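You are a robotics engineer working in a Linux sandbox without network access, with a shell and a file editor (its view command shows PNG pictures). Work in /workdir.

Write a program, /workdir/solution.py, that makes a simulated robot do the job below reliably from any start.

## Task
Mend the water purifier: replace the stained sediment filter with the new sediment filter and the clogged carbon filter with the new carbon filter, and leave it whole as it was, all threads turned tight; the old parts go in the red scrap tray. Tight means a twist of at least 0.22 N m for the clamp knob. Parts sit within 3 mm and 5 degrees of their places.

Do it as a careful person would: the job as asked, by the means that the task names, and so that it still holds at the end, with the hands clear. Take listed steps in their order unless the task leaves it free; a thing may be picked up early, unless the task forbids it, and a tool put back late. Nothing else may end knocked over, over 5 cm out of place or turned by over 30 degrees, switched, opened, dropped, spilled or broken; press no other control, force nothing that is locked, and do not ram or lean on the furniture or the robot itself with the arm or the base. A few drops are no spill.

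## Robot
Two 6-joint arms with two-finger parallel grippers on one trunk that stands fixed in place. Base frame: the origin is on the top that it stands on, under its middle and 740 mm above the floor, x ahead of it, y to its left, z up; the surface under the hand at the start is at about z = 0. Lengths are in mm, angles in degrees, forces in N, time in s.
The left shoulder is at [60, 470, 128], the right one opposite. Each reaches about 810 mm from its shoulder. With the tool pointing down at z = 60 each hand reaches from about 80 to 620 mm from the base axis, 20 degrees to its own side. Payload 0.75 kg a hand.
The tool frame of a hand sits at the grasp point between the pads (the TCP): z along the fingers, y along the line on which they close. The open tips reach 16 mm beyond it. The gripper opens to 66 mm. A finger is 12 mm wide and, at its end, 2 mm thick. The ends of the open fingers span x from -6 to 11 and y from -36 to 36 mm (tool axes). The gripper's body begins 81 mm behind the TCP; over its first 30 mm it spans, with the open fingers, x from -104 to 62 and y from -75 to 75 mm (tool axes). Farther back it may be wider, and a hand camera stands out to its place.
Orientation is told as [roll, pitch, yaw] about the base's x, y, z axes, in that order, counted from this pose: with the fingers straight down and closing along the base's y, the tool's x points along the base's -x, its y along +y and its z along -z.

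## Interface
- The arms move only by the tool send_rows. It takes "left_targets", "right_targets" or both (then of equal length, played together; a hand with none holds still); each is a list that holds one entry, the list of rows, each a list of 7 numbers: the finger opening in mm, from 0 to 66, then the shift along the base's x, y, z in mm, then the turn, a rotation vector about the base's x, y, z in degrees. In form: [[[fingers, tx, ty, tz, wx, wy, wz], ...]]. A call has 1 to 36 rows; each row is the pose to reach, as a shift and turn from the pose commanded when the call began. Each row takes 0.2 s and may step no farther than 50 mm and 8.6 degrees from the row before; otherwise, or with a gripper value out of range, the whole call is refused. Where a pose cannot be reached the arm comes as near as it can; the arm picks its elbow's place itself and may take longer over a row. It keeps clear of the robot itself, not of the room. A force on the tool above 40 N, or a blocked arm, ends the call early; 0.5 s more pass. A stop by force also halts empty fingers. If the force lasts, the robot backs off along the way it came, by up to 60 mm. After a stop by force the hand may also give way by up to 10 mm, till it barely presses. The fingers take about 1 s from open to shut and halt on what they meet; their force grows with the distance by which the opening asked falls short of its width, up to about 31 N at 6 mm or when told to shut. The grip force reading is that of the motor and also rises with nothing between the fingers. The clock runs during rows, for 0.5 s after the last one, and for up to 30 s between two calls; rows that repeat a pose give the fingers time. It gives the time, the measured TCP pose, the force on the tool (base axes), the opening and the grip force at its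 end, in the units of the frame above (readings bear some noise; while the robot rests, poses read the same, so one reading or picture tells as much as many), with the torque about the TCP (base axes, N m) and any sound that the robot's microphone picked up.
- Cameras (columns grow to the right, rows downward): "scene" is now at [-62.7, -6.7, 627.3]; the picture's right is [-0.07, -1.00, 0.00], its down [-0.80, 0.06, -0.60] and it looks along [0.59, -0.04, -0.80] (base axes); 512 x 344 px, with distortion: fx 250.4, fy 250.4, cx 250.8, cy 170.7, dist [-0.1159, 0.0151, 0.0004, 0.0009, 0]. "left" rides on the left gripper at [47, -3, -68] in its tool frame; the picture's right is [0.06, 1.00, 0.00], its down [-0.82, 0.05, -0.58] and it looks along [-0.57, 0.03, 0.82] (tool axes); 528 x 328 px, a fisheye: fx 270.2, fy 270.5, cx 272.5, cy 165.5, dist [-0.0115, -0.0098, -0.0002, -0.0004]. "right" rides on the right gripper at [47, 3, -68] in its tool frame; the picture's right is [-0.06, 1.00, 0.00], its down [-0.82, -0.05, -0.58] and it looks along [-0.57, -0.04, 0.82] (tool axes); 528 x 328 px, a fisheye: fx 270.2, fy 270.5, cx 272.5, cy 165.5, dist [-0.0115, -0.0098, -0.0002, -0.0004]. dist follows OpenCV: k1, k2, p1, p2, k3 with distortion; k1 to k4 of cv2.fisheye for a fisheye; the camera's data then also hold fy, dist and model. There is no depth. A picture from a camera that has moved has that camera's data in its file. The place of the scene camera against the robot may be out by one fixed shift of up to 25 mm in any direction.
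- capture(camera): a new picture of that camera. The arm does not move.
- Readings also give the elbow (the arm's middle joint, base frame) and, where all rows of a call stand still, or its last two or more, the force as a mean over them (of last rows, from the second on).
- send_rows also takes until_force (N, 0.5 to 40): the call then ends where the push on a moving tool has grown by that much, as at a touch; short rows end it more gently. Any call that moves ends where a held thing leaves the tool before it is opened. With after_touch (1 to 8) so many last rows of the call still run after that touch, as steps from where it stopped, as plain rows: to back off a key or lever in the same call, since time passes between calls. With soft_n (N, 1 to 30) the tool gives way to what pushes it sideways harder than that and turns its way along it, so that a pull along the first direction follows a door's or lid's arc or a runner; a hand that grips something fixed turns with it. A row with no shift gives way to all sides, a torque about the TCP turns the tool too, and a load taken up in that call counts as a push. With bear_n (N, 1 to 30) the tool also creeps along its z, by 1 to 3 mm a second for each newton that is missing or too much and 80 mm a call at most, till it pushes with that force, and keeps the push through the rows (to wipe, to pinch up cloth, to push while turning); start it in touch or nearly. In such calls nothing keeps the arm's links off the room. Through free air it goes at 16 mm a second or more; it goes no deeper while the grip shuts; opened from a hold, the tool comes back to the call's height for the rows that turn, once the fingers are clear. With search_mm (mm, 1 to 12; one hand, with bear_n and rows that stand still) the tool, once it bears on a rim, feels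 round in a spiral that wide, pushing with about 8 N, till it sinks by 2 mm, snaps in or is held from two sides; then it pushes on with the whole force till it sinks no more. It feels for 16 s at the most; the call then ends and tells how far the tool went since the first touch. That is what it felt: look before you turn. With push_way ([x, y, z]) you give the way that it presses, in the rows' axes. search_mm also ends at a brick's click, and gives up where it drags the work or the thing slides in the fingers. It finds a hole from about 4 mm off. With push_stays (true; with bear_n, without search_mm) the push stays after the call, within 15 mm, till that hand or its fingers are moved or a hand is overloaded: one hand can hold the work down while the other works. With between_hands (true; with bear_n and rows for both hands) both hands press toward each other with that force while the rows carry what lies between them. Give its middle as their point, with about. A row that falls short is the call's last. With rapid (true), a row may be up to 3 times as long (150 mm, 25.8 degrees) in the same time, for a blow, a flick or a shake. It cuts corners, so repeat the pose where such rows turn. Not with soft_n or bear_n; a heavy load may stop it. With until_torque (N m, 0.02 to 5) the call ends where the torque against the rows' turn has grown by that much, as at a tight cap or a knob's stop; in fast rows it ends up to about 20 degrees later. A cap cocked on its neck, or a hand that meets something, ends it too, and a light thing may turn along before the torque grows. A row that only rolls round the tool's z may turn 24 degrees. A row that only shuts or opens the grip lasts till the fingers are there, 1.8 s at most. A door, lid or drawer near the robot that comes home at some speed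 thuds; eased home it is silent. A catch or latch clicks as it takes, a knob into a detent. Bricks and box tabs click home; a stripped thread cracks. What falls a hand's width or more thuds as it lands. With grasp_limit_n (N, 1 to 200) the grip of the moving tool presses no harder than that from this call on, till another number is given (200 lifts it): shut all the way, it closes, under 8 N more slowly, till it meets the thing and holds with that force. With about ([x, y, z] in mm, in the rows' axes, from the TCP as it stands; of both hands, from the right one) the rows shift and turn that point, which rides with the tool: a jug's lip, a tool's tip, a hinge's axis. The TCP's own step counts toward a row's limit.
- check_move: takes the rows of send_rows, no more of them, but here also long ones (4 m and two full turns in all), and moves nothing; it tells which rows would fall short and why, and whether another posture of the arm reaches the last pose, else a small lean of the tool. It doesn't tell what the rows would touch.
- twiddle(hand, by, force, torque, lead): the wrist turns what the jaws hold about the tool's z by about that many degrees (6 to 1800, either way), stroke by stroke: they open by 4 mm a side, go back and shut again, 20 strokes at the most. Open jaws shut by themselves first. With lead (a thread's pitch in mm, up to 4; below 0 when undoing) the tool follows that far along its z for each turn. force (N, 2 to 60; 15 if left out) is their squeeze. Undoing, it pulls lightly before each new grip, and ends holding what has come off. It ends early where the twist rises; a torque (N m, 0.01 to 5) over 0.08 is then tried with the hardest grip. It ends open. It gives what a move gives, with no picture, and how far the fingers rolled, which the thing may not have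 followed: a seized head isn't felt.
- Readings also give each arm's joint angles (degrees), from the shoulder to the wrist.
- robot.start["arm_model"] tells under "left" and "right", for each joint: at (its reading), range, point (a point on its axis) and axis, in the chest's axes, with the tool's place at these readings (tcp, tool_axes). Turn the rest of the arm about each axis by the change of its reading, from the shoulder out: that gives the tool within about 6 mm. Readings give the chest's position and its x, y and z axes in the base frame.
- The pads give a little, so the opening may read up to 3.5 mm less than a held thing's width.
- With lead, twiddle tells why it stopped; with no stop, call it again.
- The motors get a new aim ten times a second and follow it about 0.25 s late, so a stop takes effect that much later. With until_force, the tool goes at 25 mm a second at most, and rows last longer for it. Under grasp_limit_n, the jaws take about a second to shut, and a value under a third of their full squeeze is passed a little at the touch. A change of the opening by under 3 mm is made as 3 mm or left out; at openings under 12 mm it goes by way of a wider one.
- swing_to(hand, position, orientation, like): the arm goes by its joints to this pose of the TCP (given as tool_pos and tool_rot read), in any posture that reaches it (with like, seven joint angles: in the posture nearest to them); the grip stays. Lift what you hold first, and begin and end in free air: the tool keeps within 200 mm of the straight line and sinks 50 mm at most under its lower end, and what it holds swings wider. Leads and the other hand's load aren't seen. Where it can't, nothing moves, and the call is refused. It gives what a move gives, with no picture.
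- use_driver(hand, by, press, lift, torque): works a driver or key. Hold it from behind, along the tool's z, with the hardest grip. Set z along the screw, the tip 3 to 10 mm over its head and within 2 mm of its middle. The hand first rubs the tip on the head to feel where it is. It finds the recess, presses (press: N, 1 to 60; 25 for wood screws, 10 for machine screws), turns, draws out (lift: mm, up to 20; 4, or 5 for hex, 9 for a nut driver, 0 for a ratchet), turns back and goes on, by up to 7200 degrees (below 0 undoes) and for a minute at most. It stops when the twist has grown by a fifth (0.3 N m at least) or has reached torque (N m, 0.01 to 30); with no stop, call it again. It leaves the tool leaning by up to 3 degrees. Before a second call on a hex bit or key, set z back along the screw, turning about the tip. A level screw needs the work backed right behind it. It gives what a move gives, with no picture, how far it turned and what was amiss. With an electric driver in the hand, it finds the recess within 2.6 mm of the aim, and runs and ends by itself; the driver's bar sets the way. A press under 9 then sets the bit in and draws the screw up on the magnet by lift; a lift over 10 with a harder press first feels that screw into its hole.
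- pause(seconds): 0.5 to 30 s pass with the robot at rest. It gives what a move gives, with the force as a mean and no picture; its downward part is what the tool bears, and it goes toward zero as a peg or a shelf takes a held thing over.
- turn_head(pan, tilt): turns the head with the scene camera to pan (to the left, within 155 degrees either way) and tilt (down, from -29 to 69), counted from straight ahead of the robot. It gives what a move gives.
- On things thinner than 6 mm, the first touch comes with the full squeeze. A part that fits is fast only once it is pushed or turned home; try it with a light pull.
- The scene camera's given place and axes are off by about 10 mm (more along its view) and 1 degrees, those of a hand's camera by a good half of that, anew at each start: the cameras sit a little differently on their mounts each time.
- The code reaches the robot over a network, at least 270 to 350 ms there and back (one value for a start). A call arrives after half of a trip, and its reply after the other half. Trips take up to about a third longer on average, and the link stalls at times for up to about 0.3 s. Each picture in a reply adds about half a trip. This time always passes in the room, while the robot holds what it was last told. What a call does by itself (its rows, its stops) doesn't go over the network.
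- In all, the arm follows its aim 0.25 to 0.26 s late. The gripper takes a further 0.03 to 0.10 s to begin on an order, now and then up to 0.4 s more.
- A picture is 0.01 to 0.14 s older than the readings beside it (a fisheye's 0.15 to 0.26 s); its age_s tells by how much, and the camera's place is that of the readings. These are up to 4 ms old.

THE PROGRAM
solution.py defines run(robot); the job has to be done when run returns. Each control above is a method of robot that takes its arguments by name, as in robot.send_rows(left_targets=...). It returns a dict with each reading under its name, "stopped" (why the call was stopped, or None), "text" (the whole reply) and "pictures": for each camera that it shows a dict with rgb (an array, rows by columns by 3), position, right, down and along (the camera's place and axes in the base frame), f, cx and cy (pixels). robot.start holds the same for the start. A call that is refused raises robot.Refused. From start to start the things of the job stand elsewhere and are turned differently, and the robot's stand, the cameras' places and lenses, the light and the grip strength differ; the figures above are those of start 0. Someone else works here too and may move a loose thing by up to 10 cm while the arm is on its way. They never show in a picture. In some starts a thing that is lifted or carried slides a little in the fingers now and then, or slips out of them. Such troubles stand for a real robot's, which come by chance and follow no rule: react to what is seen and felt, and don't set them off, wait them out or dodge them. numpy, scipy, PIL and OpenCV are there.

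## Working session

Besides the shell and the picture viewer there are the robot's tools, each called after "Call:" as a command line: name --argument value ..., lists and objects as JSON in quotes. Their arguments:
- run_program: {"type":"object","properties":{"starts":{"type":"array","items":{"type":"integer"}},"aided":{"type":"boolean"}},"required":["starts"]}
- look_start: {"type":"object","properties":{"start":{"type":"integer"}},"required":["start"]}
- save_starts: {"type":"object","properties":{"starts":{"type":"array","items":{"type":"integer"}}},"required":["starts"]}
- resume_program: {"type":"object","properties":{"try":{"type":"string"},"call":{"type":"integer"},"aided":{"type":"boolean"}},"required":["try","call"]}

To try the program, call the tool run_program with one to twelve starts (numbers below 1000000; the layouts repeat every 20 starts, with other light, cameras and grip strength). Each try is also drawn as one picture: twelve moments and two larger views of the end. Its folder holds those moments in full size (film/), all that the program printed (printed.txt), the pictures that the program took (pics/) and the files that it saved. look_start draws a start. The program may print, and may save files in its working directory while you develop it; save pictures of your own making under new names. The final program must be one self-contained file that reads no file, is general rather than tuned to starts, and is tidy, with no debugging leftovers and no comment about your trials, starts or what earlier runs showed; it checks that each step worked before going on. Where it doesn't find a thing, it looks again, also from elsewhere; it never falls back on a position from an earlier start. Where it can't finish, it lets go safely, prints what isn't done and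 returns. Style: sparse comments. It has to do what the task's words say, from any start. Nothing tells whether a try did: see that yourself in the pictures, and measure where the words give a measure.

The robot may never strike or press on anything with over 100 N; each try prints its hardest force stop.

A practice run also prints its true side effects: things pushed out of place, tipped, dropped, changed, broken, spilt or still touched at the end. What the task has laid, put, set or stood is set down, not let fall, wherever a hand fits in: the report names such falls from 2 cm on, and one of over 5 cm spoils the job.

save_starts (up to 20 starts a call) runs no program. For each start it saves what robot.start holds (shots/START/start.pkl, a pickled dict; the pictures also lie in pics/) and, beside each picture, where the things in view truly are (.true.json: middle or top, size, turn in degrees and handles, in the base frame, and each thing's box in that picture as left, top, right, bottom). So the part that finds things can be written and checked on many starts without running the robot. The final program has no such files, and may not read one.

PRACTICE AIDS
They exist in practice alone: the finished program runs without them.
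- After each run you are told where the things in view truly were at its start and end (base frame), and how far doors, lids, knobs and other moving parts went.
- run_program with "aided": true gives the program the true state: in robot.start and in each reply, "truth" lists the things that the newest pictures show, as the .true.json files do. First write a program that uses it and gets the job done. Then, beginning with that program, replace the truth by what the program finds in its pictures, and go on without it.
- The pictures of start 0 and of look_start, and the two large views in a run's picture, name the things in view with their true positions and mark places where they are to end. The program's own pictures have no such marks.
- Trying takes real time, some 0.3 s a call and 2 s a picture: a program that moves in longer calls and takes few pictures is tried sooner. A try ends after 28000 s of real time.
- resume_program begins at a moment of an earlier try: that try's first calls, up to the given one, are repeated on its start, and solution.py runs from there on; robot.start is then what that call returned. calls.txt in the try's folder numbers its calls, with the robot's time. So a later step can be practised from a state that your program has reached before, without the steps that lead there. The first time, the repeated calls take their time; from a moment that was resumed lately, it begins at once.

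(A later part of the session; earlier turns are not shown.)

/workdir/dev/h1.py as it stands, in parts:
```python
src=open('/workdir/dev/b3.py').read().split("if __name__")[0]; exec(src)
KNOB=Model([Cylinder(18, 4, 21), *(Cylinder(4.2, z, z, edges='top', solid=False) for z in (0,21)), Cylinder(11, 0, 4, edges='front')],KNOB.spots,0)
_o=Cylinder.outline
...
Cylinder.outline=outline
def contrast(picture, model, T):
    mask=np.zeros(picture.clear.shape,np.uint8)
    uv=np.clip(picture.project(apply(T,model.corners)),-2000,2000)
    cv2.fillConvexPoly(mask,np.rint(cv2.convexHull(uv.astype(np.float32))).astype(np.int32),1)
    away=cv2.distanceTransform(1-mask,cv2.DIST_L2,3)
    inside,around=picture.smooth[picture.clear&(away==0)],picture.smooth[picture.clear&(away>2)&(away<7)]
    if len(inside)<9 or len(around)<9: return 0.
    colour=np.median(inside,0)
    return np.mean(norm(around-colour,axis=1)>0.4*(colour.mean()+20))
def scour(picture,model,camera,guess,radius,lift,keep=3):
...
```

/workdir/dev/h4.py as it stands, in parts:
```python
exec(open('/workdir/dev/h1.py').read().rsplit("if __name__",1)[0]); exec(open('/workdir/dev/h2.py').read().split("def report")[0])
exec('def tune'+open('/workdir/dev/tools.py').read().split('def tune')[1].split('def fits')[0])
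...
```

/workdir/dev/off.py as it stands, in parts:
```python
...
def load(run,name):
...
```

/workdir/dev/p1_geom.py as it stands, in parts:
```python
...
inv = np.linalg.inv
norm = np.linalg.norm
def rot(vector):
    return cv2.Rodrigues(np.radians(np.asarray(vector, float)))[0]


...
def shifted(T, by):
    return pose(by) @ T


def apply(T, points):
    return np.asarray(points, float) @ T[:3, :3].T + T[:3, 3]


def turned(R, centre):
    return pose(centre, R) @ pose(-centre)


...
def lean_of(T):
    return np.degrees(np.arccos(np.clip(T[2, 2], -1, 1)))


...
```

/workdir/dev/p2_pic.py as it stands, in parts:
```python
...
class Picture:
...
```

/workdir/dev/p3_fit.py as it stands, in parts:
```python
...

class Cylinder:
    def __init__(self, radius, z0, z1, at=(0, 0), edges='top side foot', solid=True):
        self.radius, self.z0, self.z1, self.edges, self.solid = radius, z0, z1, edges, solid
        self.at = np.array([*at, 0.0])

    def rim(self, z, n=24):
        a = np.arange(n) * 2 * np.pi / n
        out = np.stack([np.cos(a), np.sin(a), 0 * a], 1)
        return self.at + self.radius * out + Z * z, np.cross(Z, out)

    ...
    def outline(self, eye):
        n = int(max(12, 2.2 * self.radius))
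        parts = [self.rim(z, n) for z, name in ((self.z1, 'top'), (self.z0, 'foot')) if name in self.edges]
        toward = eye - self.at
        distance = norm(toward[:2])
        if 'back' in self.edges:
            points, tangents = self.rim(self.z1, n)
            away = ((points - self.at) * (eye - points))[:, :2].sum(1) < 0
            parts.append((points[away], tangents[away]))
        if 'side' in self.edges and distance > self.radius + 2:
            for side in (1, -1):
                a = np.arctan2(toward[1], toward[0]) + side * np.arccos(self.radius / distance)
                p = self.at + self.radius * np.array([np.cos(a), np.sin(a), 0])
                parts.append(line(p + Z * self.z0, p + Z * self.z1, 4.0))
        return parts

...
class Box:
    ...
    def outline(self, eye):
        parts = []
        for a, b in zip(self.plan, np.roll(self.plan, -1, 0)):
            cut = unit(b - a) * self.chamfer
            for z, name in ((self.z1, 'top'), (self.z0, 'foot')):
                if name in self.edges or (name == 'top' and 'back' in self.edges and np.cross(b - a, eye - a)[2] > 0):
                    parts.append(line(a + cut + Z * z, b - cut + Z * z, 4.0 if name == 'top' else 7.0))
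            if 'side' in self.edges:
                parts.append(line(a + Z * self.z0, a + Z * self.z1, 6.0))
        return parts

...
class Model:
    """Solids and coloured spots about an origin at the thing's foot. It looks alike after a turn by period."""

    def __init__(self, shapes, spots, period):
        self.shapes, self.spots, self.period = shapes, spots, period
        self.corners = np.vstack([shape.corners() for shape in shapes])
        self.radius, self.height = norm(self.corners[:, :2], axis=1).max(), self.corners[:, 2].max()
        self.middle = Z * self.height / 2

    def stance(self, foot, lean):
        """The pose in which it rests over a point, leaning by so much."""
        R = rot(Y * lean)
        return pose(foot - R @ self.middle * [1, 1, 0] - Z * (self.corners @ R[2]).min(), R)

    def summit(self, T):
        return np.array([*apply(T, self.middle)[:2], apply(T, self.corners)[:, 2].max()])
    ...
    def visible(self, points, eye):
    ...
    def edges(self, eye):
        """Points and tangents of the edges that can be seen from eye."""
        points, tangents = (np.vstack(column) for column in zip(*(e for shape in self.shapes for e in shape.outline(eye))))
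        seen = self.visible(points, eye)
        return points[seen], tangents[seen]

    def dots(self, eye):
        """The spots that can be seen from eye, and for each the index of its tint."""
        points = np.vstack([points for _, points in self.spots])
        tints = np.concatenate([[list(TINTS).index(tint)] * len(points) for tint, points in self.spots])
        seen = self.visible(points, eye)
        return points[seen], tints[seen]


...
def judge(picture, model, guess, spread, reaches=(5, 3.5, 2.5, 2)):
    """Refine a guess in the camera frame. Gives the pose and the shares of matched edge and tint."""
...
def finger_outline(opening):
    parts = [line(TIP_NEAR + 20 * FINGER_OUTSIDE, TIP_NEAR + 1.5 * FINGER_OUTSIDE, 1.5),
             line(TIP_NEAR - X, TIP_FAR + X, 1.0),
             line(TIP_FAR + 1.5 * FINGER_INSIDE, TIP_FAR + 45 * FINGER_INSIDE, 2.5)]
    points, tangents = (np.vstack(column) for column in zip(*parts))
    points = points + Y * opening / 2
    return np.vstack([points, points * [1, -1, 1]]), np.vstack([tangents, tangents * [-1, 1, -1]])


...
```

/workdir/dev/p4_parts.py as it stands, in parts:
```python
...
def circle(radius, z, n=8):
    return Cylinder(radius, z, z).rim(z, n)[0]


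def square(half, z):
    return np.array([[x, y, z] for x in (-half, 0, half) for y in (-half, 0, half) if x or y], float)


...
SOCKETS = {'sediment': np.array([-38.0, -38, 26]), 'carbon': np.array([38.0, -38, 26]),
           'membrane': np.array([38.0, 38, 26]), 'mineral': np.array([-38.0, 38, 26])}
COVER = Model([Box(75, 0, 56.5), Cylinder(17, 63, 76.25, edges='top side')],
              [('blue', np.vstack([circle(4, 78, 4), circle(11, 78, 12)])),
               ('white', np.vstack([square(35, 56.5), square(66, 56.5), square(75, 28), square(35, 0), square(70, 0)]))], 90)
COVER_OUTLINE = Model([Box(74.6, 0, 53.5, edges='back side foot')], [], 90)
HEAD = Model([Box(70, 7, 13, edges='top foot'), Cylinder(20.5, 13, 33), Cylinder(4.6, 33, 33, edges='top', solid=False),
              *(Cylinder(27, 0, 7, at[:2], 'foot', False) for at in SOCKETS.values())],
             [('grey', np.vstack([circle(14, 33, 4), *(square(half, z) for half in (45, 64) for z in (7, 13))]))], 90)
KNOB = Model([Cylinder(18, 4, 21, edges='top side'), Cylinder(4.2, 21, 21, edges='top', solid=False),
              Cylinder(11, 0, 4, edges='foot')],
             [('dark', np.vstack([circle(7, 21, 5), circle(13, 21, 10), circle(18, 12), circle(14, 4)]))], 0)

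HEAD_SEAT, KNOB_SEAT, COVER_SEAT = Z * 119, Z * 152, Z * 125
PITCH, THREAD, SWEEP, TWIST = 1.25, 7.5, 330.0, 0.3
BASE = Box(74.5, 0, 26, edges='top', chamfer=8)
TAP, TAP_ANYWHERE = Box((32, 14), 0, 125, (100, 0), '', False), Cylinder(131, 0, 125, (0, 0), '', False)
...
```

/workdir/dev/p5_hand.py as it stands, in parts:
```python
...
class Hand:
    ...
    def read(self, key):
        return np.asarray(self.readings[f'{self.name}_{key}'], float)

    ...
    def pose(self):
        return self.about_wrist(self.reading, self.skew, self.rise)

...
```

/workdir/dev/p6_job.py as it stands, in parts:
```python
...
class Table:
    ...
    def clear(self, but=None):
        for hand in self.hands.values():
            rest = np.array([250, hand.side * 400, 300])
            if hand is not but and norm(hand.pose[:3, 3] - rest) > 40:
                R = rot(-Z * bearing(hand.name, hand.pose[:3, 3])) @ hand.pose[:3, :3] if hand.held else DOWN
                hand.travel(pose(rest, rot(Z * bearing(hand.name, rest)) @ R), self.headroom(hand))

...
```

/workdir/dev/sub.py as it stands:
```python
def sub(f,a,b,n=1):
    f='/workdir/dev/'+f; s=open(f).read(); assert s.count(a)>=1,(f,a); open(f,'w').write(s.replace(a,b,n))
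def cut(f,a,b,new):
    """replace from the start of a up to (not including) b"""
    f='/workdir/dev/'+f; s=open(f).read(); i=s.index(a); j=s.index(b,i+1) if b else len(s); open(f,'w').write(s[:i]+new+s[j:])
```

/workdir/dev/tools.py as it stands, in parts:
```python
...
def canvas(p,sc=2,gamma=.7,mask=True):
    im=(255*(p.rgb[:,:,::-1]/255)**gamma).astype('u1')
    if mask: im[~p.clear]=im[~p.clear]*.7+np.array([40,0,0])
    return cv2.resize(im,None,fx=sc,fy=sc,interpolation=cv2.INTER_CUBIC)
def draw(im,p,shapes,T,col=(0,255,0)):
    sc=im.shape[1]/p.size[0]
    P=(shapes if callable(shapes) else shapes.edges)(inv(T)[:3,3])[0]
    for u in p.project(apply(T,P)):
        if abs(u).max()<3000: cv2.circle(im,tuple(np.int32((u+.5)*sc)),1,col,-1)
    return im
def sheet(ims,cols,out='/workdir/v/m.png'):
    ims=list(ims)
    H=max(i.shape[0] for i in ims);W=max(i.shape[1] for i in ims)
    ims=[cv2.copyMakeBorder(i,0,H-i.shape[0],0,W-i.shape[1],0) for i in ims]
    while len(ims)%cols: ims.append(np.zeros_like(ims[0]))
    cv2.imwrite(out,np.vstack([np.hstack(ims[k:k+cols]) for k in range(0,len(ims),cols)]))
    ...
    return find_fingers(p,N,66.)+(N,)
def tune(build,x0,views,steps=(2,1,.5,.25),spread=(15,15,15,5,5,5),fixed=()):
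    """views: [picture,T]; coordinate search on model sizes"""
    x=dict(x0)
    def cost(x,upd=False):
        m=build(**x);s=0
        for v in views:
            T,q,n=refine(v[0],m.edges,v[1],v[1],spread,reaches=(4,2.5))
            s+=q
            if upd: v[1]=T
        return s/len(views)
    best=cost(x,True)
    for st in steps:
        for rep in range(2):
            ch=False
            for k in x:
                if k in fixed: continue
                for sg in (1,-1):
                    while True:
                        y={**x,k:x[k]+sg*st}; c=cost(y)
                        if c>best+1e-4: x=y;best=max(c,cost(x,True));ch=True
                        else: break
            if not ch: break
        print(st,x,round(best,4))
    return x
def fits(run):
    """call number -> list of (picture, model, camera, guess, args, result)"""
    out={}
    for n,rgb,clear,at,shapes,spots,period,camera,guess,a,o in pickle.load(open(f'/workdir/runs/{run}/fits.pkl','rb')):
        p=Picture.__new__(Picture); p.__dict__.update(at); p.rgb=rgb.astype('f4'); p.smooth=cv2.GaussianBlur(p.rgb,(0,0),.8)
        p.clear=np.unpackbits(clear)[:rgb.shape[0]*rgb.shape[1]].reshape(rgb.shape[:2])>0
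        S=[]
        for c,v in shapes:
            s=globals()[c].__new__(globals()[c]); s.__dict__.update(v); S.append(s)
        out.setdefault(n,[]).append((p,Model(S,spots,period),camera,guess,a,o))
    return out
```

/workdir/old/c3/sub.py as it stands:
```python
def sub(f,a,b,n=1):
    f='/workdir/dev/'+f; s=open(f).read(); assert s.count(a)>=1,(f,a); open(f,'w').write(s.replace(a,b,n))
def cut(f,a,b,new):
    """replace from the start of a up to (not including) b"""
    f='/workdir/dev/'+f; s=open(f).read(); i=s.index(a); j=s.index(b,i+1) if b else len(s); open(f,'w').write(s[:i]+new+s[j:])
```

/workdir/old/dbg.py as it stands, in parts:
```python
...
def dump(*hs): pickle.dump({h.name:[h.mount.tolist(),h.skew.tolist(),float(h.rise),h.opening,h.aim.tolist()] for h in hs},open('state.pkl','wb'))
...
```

View /workdir/v/m.png

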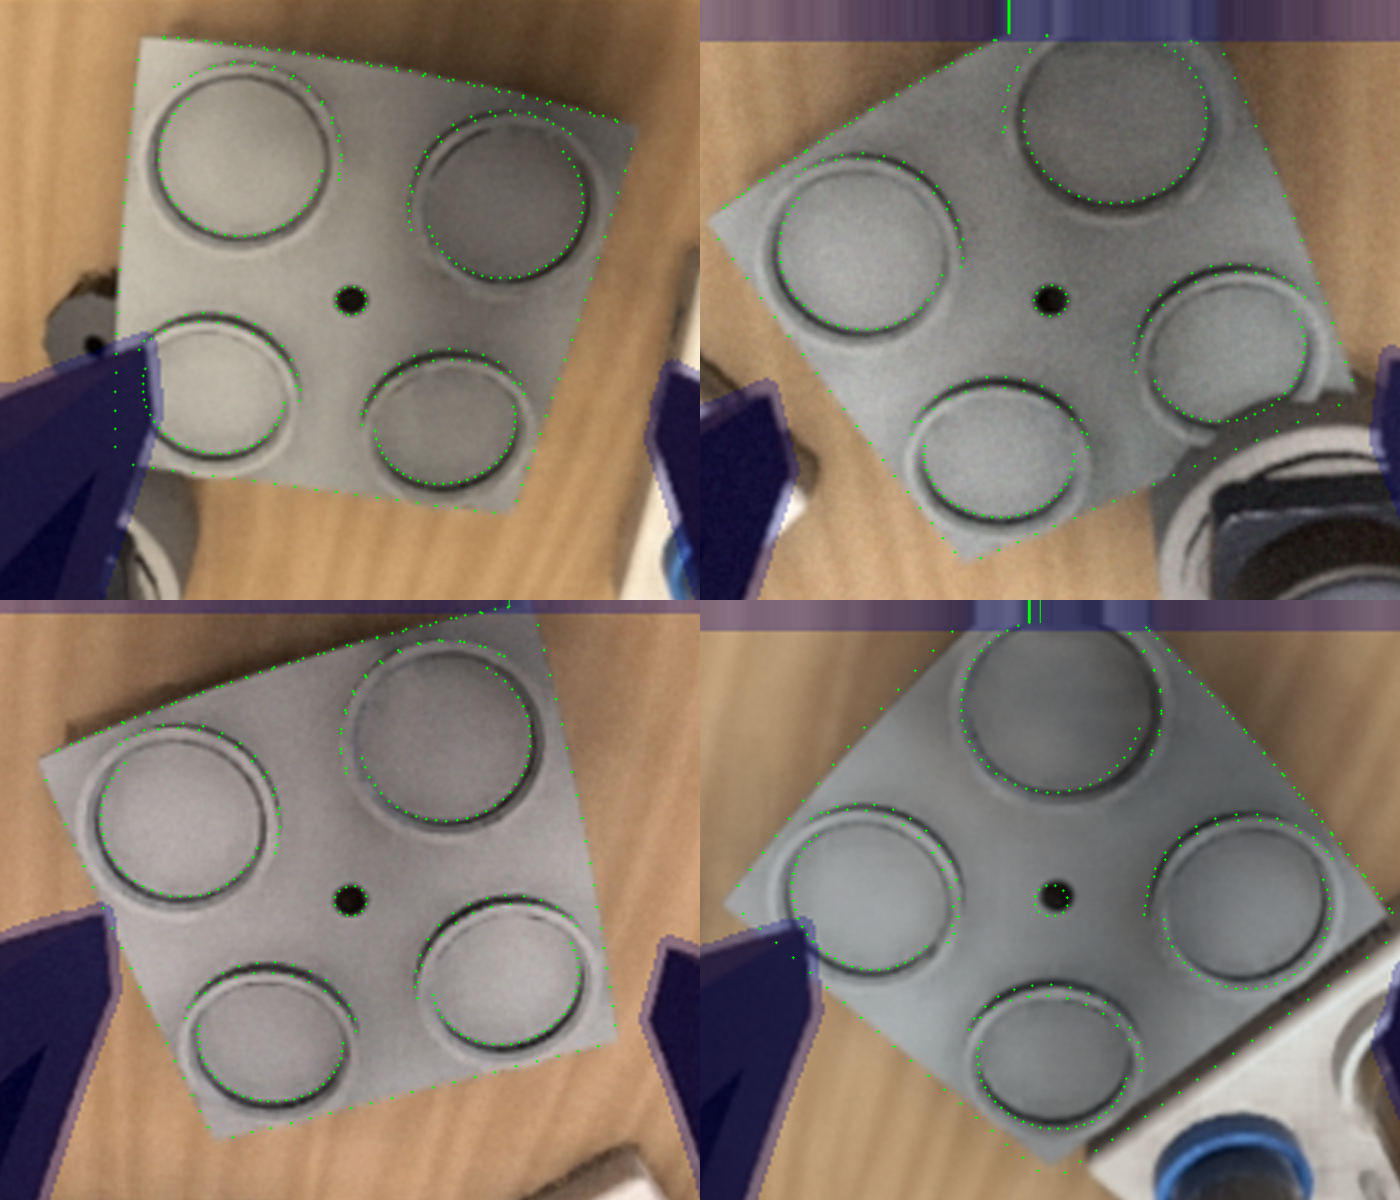

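```bash
cd /workdir && python3 - <<'EOF'
exec(open('/workdir/dev/sub.py').read())
cut('p3_fit.py',"        parts = [self.rim(z, n) for z, name in","        if 'side' in self.edges and distance","""        parts = []
        for name, z, facing in (('top', self.z1, 0), ('foot', self.z0, 0), ('back', self.z1, -1), ('front', self.z0, 1), ('front', self.z1, 1)):
            if name in self.edges:
                points, tangents = self.rim(z, n)
                shown = facing * ((points - self.at) * (eye - points))[:, :2].sum(1) >= 0
                parts.append((points[shown], tangents[shown]))
        toward = eye - self.at
        distance = norm(toward[:2])
""")
sub('p3_fit.py','''It looks alike after a turn by period."""

    def __init__(self, shapes, spots, period):
        self.shapes, self.spots, self.period = shapes, spots, period''','''It looks alike after a turn by period.

    The shapes of its sole give edges only when it is seen from below.
    """

    def __init__(self, shapes, spots, period, sole=()):
        self.shapes, self.spots, self.period, self.sole = shapes, spots, period, sole''')
sub('p3_fit.py',"""        points, tangents = (np.vstack(column) for column in zip(*(e for shape in self.shapes for e in shape.outline(eye))))
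""","""        shapes = [*self.shapes, *self.sole] if eye[2] < 0 else self.shapes
        points, tangents = (np.vstack(column) for column in zip(*(e for shape in shapes for e in shape.outline(eye))))
""")
cut('p4_parts.py',"HEAD = Model(","HEAD_SEAT,","""HEAD = Model([Box(70, 7, 13, edges='top foot'), Cylinder(20.5, 13, 33), Cylinder(4.6, 33, 33, edges='top', solid=False),
              *(Cylinder(27.75, 0, 7, at[:2], '', False) for at in SOCKETS.values())],
             [('grey', np.vstack([circle(14, 33, 4), *(square(half, z) for half in (45, 64) for z in (7, 13))]))], 90,
             [Cylinder(4.6, 7, 7, edges='top'),
              *(Cylinder(radius, 0, 7, at[:2], edges) for at in SOCKETS.values() for radius, edges in ((27.75, 'front'), (23, 'back')))])
KNOB = Model([Cylinder(18, 4, 21, edges='top side'), Cylinder(4.2, 21, 21, edges='top', solid=False), Cylinder(11, 0, 4, edges='')],
             [('dark', np.vstack([circle(7, 21, 5), circle(13, 21, 10), circle(18, 12), circle(14, 4)]))], 0,
             [Cylinder(18, 4, 4, edges='top'), Cylinder(4.2, 0, 0, edges='top'), Cylinder(11, 0, 4, edges='front')])

""")
sub('p4_parts.py',"square(35, 0), square(70, 0)]))], 90)","square(35, 0), square(70, 0)]))], 90,\n              [Box(69, 0, 0, edges='top')])")
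EOF
grep -a "look.*cover" runs/042_start11/printed.txt runs/041_start11/printed.txt runs/040_start6/printed.txt | cut -c1-150 | head -30; ls runs/040_start6/pics runs/040_start11/pics | grep -v json | tr '\n' ' '
```

```text
runs/042_start11/printed.txt:      look #35 l cover ok q0.95 c0.95 1.0s [65.4 76.8 26.2] l158 d [ 0.  10.5 14.5 -1.  -0.8  0.4] puricove[73, 93, 42]y-
runs/042_start11/printed.txt:      look #37 l cover ok q0.97 c0.98 0.4s [62.6 84.7 30. ] l158 d [-0.7 -9.6 -4.  -2.   0.7  0.4] puricove[73, 93, 42]y-
runs/042_start11/printed.txt:      look #44 r cover ok q0.95 c0.79 3.8s [262.7  20.8 327.9] l88 d [  0.8  -2.3 -25.4  -2.2   2.4  -3.3] puricove[264, 
runs/042_start11/printed.txt:      look #46 r cover ok q0.97 c0.84 0.7s [263.2  20.3 328.4] l88 d [ 0.4  0.7  0.5  0.3  0.1 -0.2] puricove[264, 16, 32
runs/042_start11/printed.txt:      look #50 r cover ok q0.95 c0.83 0.3s [263.2  19.6 328.7] l88 d [-0.1  0.2  0.7 -0.   0.  -0. ] puricove[264, 15, 32
runs/042_start11/printed.txt:      look #63 r cover ok q0.99 c0.78 0.8s [ 222.  -281.9] y-120.5 d [-0.1 -1.5] skew [ 0.4 -1.4] rise 1.9 puricove[218, 
runs/041_start11/printed.txt:      look #36 l cover ok q0.98 c0.95 1.0s [70.5 86.7 33.5] l159 d [ 2.3  5.  -1.7 -0.9 -0.6  0.2] puricove[73, 93, 42]y-
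runs/041_start11/printed.txt:      look #38 l cover ok q0.99 c1.00 0.3s [67.6 97.5 44.8] l160 d [ -2.6 -12.1 -11.3  -1.7   1.3   0.7] puricove[73, 93,
runs/041_start11/printed.txt:      look #44 r cover ok q0.95 c0.90 3.6s [276.9   1.8 325.6] l85 d [  5.3   9.6 -11.7  -2.1  -5.8  -4.2] puricove[274, 
runs/041_start11/printed.txt:      look #46 r cover ok q0.95 c0.92 0.8s [276.9   1.9 326.8] l85 d [-0.9 -0.4  0.1 -0.5 -0.4 -0. ] puricove[275, -3, 32
runs/041_start11/printed.txt:      look #49 r cover ok q0.93 c0.92 1.3s [276.8   1.5 326.8] l85 d [ 0.2  0.2  0.3  0.2 -0.1 -0. ] puricove[275, -3, 32
runs/041_start11/printed.txt:      look #51 r cover ok q0.93 c0.92 1.0s [277.1   1.5 327.1] l85 d [-0.4  0.2  0.  -0.1 -0.   0.2] puricove[275, -4, 32
runs/041_start11/printed.txt:      look #53 r cover ok q0.95 c0.91 0.3s [277.1   1.3 327. ] l85 d [ 0.3  0.1  0.2  0.  -0.1 -0.1] puricove[275, -4, 32
runs/040_start6/printed.txt:      look #37 l cover ok q0.84 c0.65 0.9s [286.6 334.3  27.3] l177 d [-8.8 -2.5  9.9 -0.9 -2.2 -0.3] puricove[271, 338, 3
runs/040_start6/printed.txt:      look #39 l cover ok q0.95 c0.58 0.4s [287.6 328.2  16.9] l178 d [ 1.2 -5.4 10.3  1.2  0.5  0.8] puricove[271, 338, 3
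runs/040_start6/printed.txt:      look #41 l cover ok q0.83 c0.49 0.4s [280.4 309.4  24.2] l179 d [ 11.9 -15.8  -7.7  -0.4   1.1   0.2] puricove[271, 
runs/040_start6/printed.txt:      look #43 l cover ok q0.72 c0.59 0.8s [280.7 315.3  11.2] l178 d [-1.5  6.6 13.1  1.8 -0.7 -1.3] puricove[271, 338, 3
runs/040_start6/printed.txt:      look #45 l cover ok q0.80 c0.46 0.4s [289.8 314.9  15.9] l175 d [-6.1 -3.2 -4.4  0.5 -3.6  1.7] puricove[271, 338, 3
runs/040_start6/printed.txt:      look #48 l cover ok q0.71 c0.41 0.3s [282.2 308.4  15.3] l177 d [ 8.  -4.3 -0.1 -0.7  1.9  3.5] puricove[269, 336, 4
runs/040_start6/printed.txt:      look #50 l cover ok q0.68 c0.34 0.7s [278.9 306.5  12.6] l177 d [ 3.3 -1.3  2.6 -0.5  0.8  1.2] puricove[268, 335, 4
runs/040_start6/printed.txt:      look #54 l cover ok q0.75 c0.18 0.3s [274.5 300.4  13.1] l172 d [ 9.2 -4.2 -0.5  1.1 -5.3 -0.7] puricove[268, 334, 4
runs/040_start6/printed.txt:      look #56 l cover ok q0.81 c0.30 0.2s [279.6 304.7  15.8] l169 d [-4.6  4.2 -1.9  2.1 -2.6 -0.6] puricove[266, 335, 4
runs/040_start6/printed.txt:      look #69 l cover ok q0.94 c0.72 1.3s [276.6 328.5  31.7] l179 d [3.7 0.  0.2 0.8 0.1 0.1] 
runs/040_start6/printed.txt:      look #71 l cover ok q0.58 c0.65 0.4s [280.4 320.4  30.6] l179 d [ -1.7 -10.    1.3  -2.   -0.4  -2.2] 
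runs/040_start6/printed.txt:      look #73 l cover ok q0.86 c0.71 0.5s [281.5 329.9  21.4] l178 d [-2.4  8.9  9.4  0.2 -1.5  3. ] 
runs/040_start6/printed.txt:      look #75 l cover ok q0.73 c0.51 0.5s [276.9 329.7  25.4] l178 d [ 4.7  0.8 -4.1  0.  -0.3 -0.3] 
runs/040_start6/printed.txt:      look #77 l cover ok q0.80 c0.50 0.4s [288.9 311.9  26.5] l175 d [ -6.1 -19.2  -1.1   0.9  -3.    0.1] 
runs/040_start6/printed.txt:      look #80 l cover ok q0.85 c0.25 0.3s [285.1 308.2  31.3] l178 d [ 1.9 -3.5 -5.1 -1.   3.2  0.1] 
runs/040_start6/printed.txt:      look #82 l cover ok q0.72 c0.69 0.4s [278.6 311.1  31. ] l178 d [ 5.1  3.4  0.2 -1.   1.   0.3] 
runs/040_start6/printed.txt:      look #86 l cover ok q0.75 c0.45 0.3s [279.4 312.8  31.7] l177 d [-1.3  1.2 -0.6 -0.6  0.2  0.7] 
runs/040_start11/pics: 000_left.png 000_right.png 000_scene.png 003_left.png 005_right.png 006_scene.png 009_right.png 012_scene.png 013_scene.png 014_scene.png 015_scene.png 016_scene.png 019_left.png 022_left.png 026_left.png 029_left.png 041_scene.png 044_left.png 047_left.png 049_left.png 052_left.png 055_left.png 059_left.png 063_left.png 065_left.png 070_left.png 073_left.png 080_scene.png 083_left.png 087_left.png 089_left.png 093_left.png 095_left.png 099_left.png 104_left.png 106_left.png 108_left.png 115_scene.png 118_left.png 121_left.png 123_left.png 126_left.png 129_left.png 131_left.png 143_scene.png 146_left.png 149_left.png 151_left.png 154_left.png 156_left.png  runs/040_start6/pics: 000_left.png 000_right.png 000_scene.png 004_left.png 005_right.png 006_scene.png 009_right.png 012_scene.png 013_scene.png 014_scene.png 015_scene.png 016_scene.png 018_left.png 022_left.png 028_left.png 040_scene.png 044_left.png 049_left.png 052_left.png 054_left.png 057_left.png 059_left.png 063_left.png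 066_left.png 071_left.png 073_left.png 080_scene.png 084_left.png 089_left.png 091_left.png 094_left.png 096_left.png 098_left.png 102_left.png 104_left.png 109_left.png 114_left.png 121_scene.png 125_left.png 130_left.png 132_left.png 135_left.png 138_left.png 140_left.png 146_left.png 148_left.png 155_scene.png 158_left.png 163_left.png 165_left.png 168_left.png 170_left.png 173_left.png 175_left.png 178_left.png 
```

```bash
cd /workdir && python3 - <<'EOF'
exec(open('/workdir/dev/tools.py').read())
Model.sole=()
ims=[]
for r,ns in (('040_start6',(37,39,69)),('042_start11',(35,37)),('041_start11',(36,))):
    F=fits(r)
    for n in ns:
        p,m,cam,g,args,o=F[n][-1]; ims.append(canvas(p,1.5,1.3,False))
sheet(ims,2)
EOF
```

```text
Traceback (most recent call last):
  File "<stdin>", line 5, in <module>
  File "<string>", line 56, in fits
EOFError: Ran out of input
```

View /workdir/v/m.png

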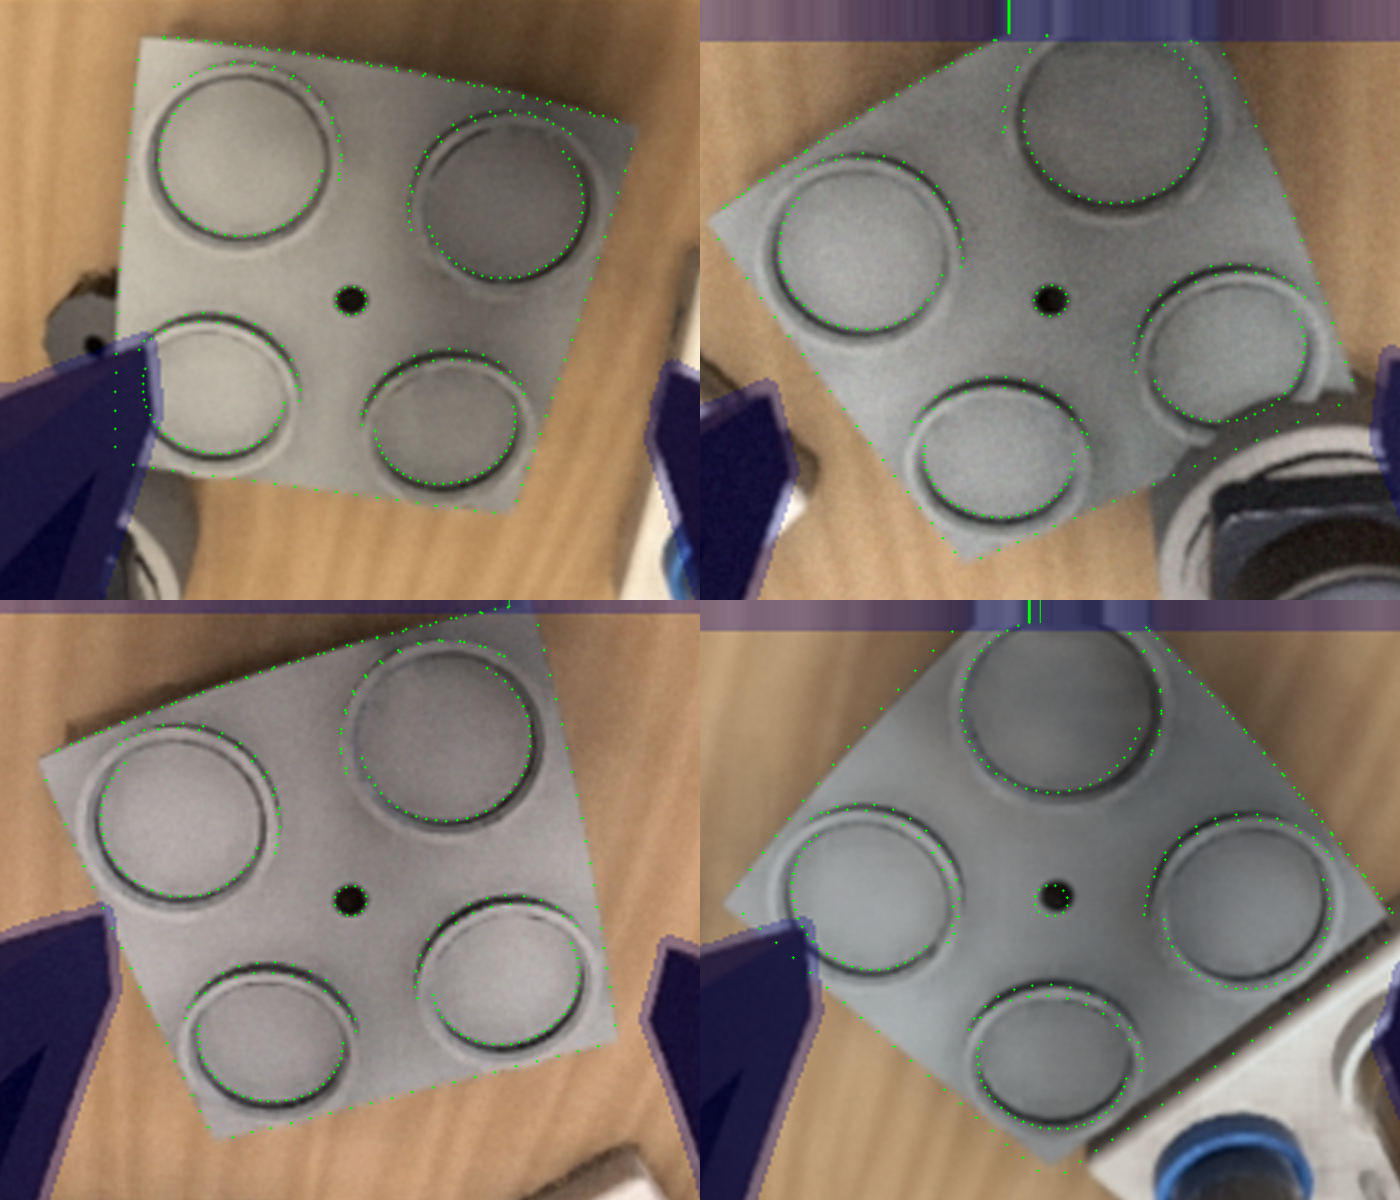

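```bash
cd /workdir && ls runs/042_start11/pics | grep png | tr '\n' ' '; python3 - <<'EOF'
import cv2,numpy as np
ims=[cv2.imread(f'runs/{n}.png') for n in ('040_start6/pics/049_left','040_start6/pics/052_left','040_start11/pics/047_left','040_start11/pics/049_left')]
ims=[cv2.resize((255*(i/255.)**1.4).astype('u1'),None,fx=1.4,fy=1.4,interpolation=cv2.INTER_CUBIC) for i in ims]
cv2.imwrite('v/m.png',np.vstack([np.hstack(ims[:2]),np.hstack(ims[2:])]))
EOF
```

```text
044_scene.png 047_left.png 050_left.png 053_left.png 063_right.png 065_right.png 071_right.png 079_right.png 087_right.png 091_right.png 093_scene.png 
```

View /workdir/v/m.png

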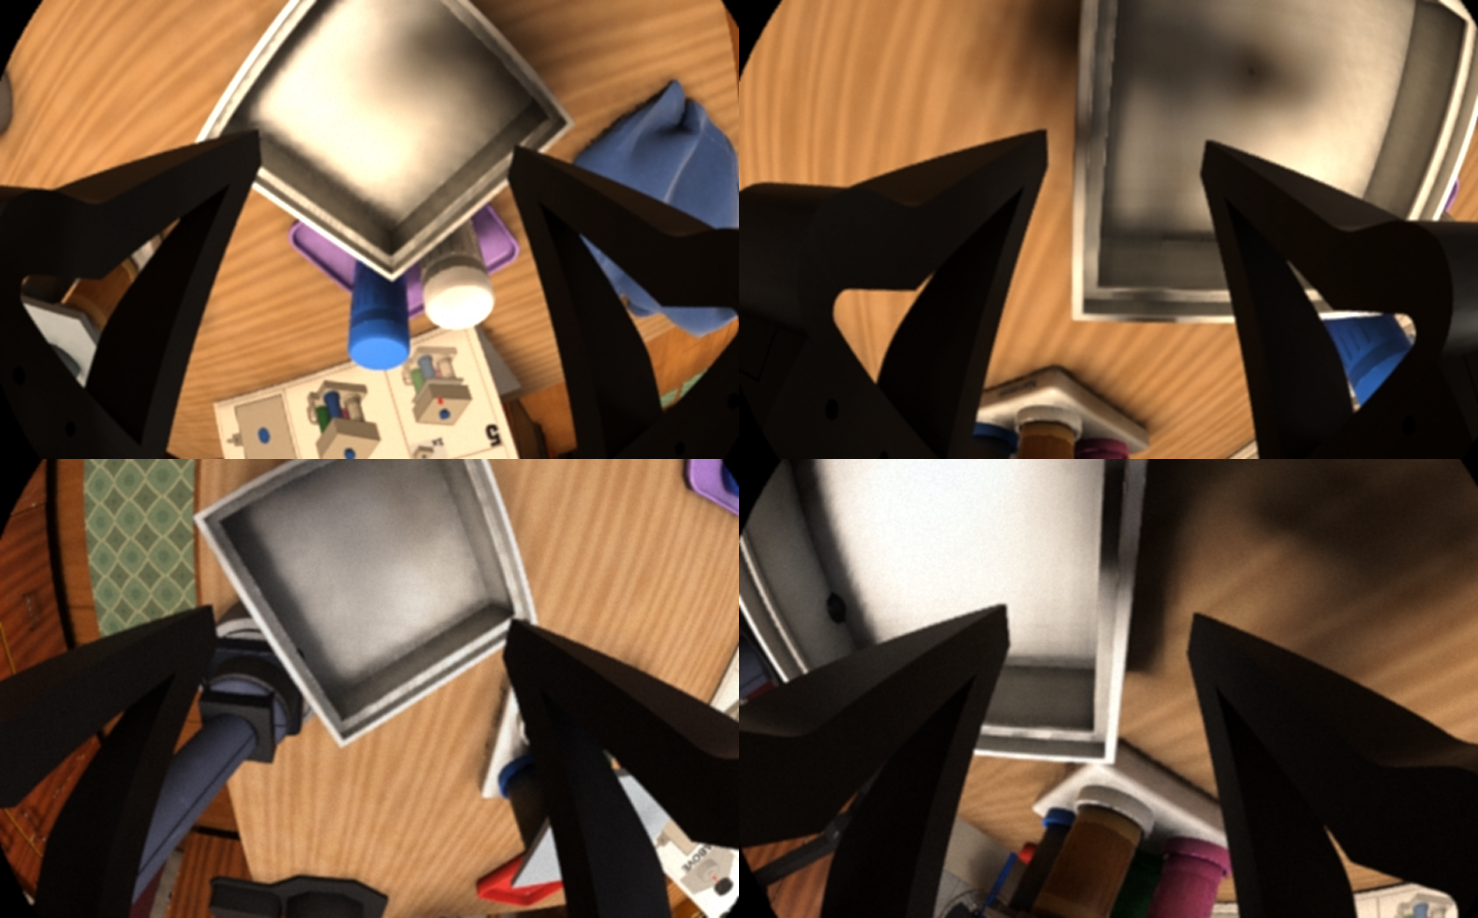

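```bash
cd /workdir && python3 - <<'EOF'
exec(open('/workdir/dev/sub.py').read())
cut('p3_fit.py',"        shapes = [*self.shapes, *self.sole]","    def dots(self, eye)","""        points, tangents = stack(edge for shape in self.shapes for edge in shape.outline(eye))
        seen = self.visible(points, eye)
        return stack([(points[seen], tangents[seen]), *(edge for shape in self.sole if eye[2] < 0 for edge in shape.outline(eye))])

""")
sub('p3_fit.py',"class Cylinder:","def stack(edges):\n    return tuple(np.vstack(column) for column in zip(*edges))\n\n\nclass Cylinder:")
sub('p3_fit.py',"points, tangents = (np.vstack(column) for column in zip(*parts))","points, tangents = stack(parts)")
EOF
cat > dev/h5.py <<'EOF'
src=open('/workdir/dev/h1.py').read().rsplit("if __name__",1)[0]
src=src[:src.index('KNOB=Model')]+src[src.index('def contrast'):]; open('/workdir/dev/h1b.py','w').write(src); exec(src)
import json
exec('def tune'+open('/workdir/dev/tools.py').read().split('def tune')[1].split('def fits')[0])
def build(a,b,zb,zc): return Model(COVER.shapes,COVER.spots,90,[Box(a,0,0,edges='top'),Box(b,zb,zb,edges='top'),Box(b,zc,zc,edges='back')])
x=dict(a=71.5,b=66.5,zb=7,zc=53); M=build(**x); V=[]
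for n,at in (('040_start6/pics/049_left',(271,338)),('040_start11/pics/047_left',(73,93)),('042_start11/pics/047_left',(73,93)),('042_start11/pics/050_left',(73,93)),('042_start11/pics/053_left',(73,93)),('040_start6/pics/052_left',(271,338))):
    d=json.load(open(f'/workdir/runs/{n}.json')); d['rgb']=cv2.imread(f'/workdir/runs/{n}.png')[:,:,::-1]; p=Picture(d); p.clear&=p.smooth.max(-1)>60; p.clear=cv2.erode(p.clear.astype('u1'),np.ones((7,7)))>0; cam=inv(p.pose)
    F=[f for l in (160,180) for f in scour(p,M,cam,M.stance(np.array([*at,0.]),l),40,15)]
    s,f,k=max(F,key=lambda f:(f[1].share-.4)*f[1].count**.5); print(n,f.share,f.count,apply(f.pose,M.middle),lean_of(f.pose)); V.append([p,cam@f.pose,cam])
x=tune(build,x,V,(1,.5))
for p,T,cam in V: print(apply(inv(cam)@T,M.middle))
sheet([draw(canvas(p,1.4,1.2,False),p,build(**x),T) for p,T,_ in V],2)
EOF
python3 dev/h5.py
```

```text
040_start6/pics/049_left 0.5807301345210848 338 [271.  357.9  31.4] 169.45956966836354
040_start11/pics/047_left 0.5452332354724879 370 [60.9 96.4 43.1] 157.56811886372017
042_start11/pics/047_left 0.4823623541105285 404 [ 61.8 105.5  47.1] 173.16388343996516
042_start11/pics/050_left 0.48311375162680814 365 [66.  96.5 34.7] 171.6473010433047
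042_start11/pics/053_left 0.34573433515241064 223 [34.5 79.7 26.2] 163.46831055585133
040_start6/pics/052_left 0.3784753346689226 193 [275.  347.9  26.3] 178.89234000235086
1 {'a': 71.5, 'b': 66.5, 'zb': 8, 'zc': 51} 0.4864
0.5 {'a': 71.0, 'b': 66.5, 'zb': 10.0, 'zc': 50.5} 0.5094
[271.1 357.7  31.5]
[60.7 97.3 43.6]
[ 62.1 106.1  50. ]
[67.1 97.4 39.7]
[35.  80.  29.3]
[277.5 343.9  26.2]
```

View /workdir/v/m.png

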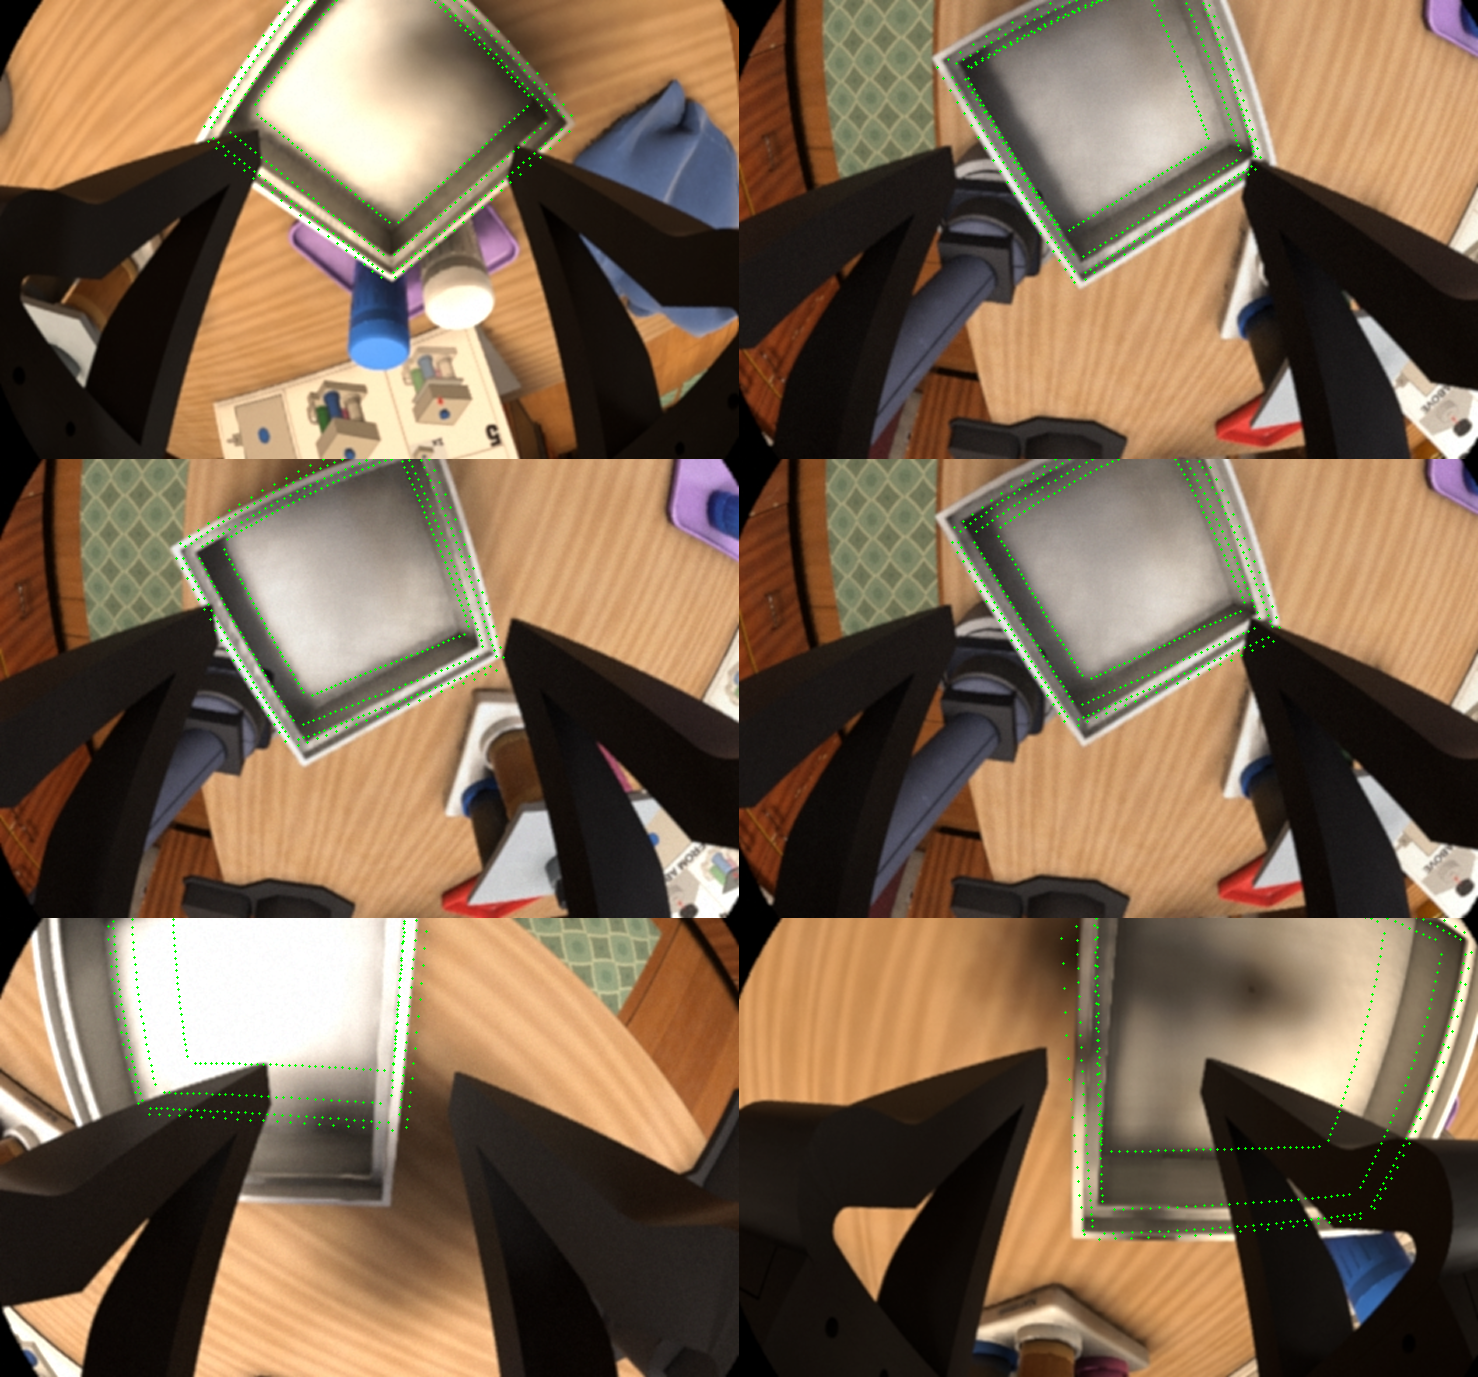

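```bash
cd /workdir && cat > dev/h6.py <<'EOF'
exec(open('/workdir/dev/h1b.py').read())
import json
exec('def tune'+open('/workdir/dev/tools.py').read().split('def tune')[1].split('def fits')[0])
def build(a,b,zb,zc): return Model(COVER.shapes,COVER.spots,90,[Box(a,0,0,edges='top'),Box(b,zb,zb,edges='top'),Box(b,zc,zc,edges='back')])
x=dict(a=71.5,b=66.5,zb=9,zc=53); M=build(**x); V=[]; M0=Model(COVER.shapes,COVER.spots,90)
def polish(p,M,T,n=24):
    rng=np.random.default_rng(0); spread=[10,10,10,8,8,8]; best=judge(p,M,T,spread)
    for i in range(n):
        G=best.pose@turned(rot(rng.normal(0,4,3)),M.middle*0); mid=apply(G,M.middle); G=shifted(G,mid*rng.normal(0,.05)+rng.normal(0,3,3))
        best=max(best,judge(p,M,G,spread,(7,4,2.5,2)),key=lambda f:f.share)
    return best
for n,at in (('040_start6/pics/049_left',(271,338)),('040_start11/pics/047_left',(73,93)),('042_start11/pics/047_left',(73,93)),('042_start11/pics/050_left',(73,93)),('042_start11/pics/053_left',(73,93)),('040_start6/pics/052_left',(271,338))):
    d=json.load(open(f'/workdir/runs/{n}.json')); d['rgb']=cv2.imread(f'/workdir/runs/{n}.png')[:,:,::-1]; p=Picture(d); p.clear&=p.smooth.max(-1)>60; p.clear=cv2.erode(p.clear.astype('u1'),np.ones((7,7)))>0; cam=inv(p.pose)
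    F=[f for l in (160,180) for f in scour(p,M,cam,M.stance(np.array([*at,0.]),l),40,15)]
    s,f,k=max(F,key=lambda f:(f[1].share-.4)*f[1].count**.5); t=time.time(); f=polish(p,M,cam@f.pose,60); T=inv(cam)@f.pose; print(n,'%.2f'%f.share,f.count,apply(T,M.middle),'%.0f %.1fs'%(lean_of(T),time.time()-t)); V.append([p,f.pose,cam])
x=tune(build,x,V[:4],(1,.5))
for p,T,cam in V: print(apply(inv(cam)@T,M.middle))
pickle.dump(V,open('/workdir/v/cov.pkl','wb'))
sheet([draw(canvas(p,1.4,1.2,False),p,build(**x),T) for p,T,_ in V],2)
EOF
python3 dev/h6.py
```

```text
040_start6/pics/049_left 0.65 334 [270.9 358.9  33.6] 171 1.5s
040_start11/pics/047_left 0.75 342 [ 64.3 104.9  56.1] 158 1.6s
042_start11/pics/047_left 0.63 416 [ 63.3 104.8  52. ] 167 1.3s
042_start11/pics/050_left 0.52 380 [70.9 94.4 44.5] 151 1.5s
042_start11/pics/053_left 0.43 243 [43.7 77.8 28.9] 158 1.2s
040_start6/pics/052_left 0.73 168 [274.8 359.8  44.7] 176 1.2s
1 {'a': 71.5, 'b': 66.5, 'zb': 10, 'zc': 50} 0.6604
0.5 {'a': 71.0, 'b': 66.0, 'zb': 10, 'zc': 48.5} 0.6778
[271.1 357.3  31.6]
[ 64.2 105.7  58.6]
[ 62.5 105.5  53.8]
[70.7 97.5 49.5]
[43.7 77.8 28.9]
[274.8 359.8  44.7]
```

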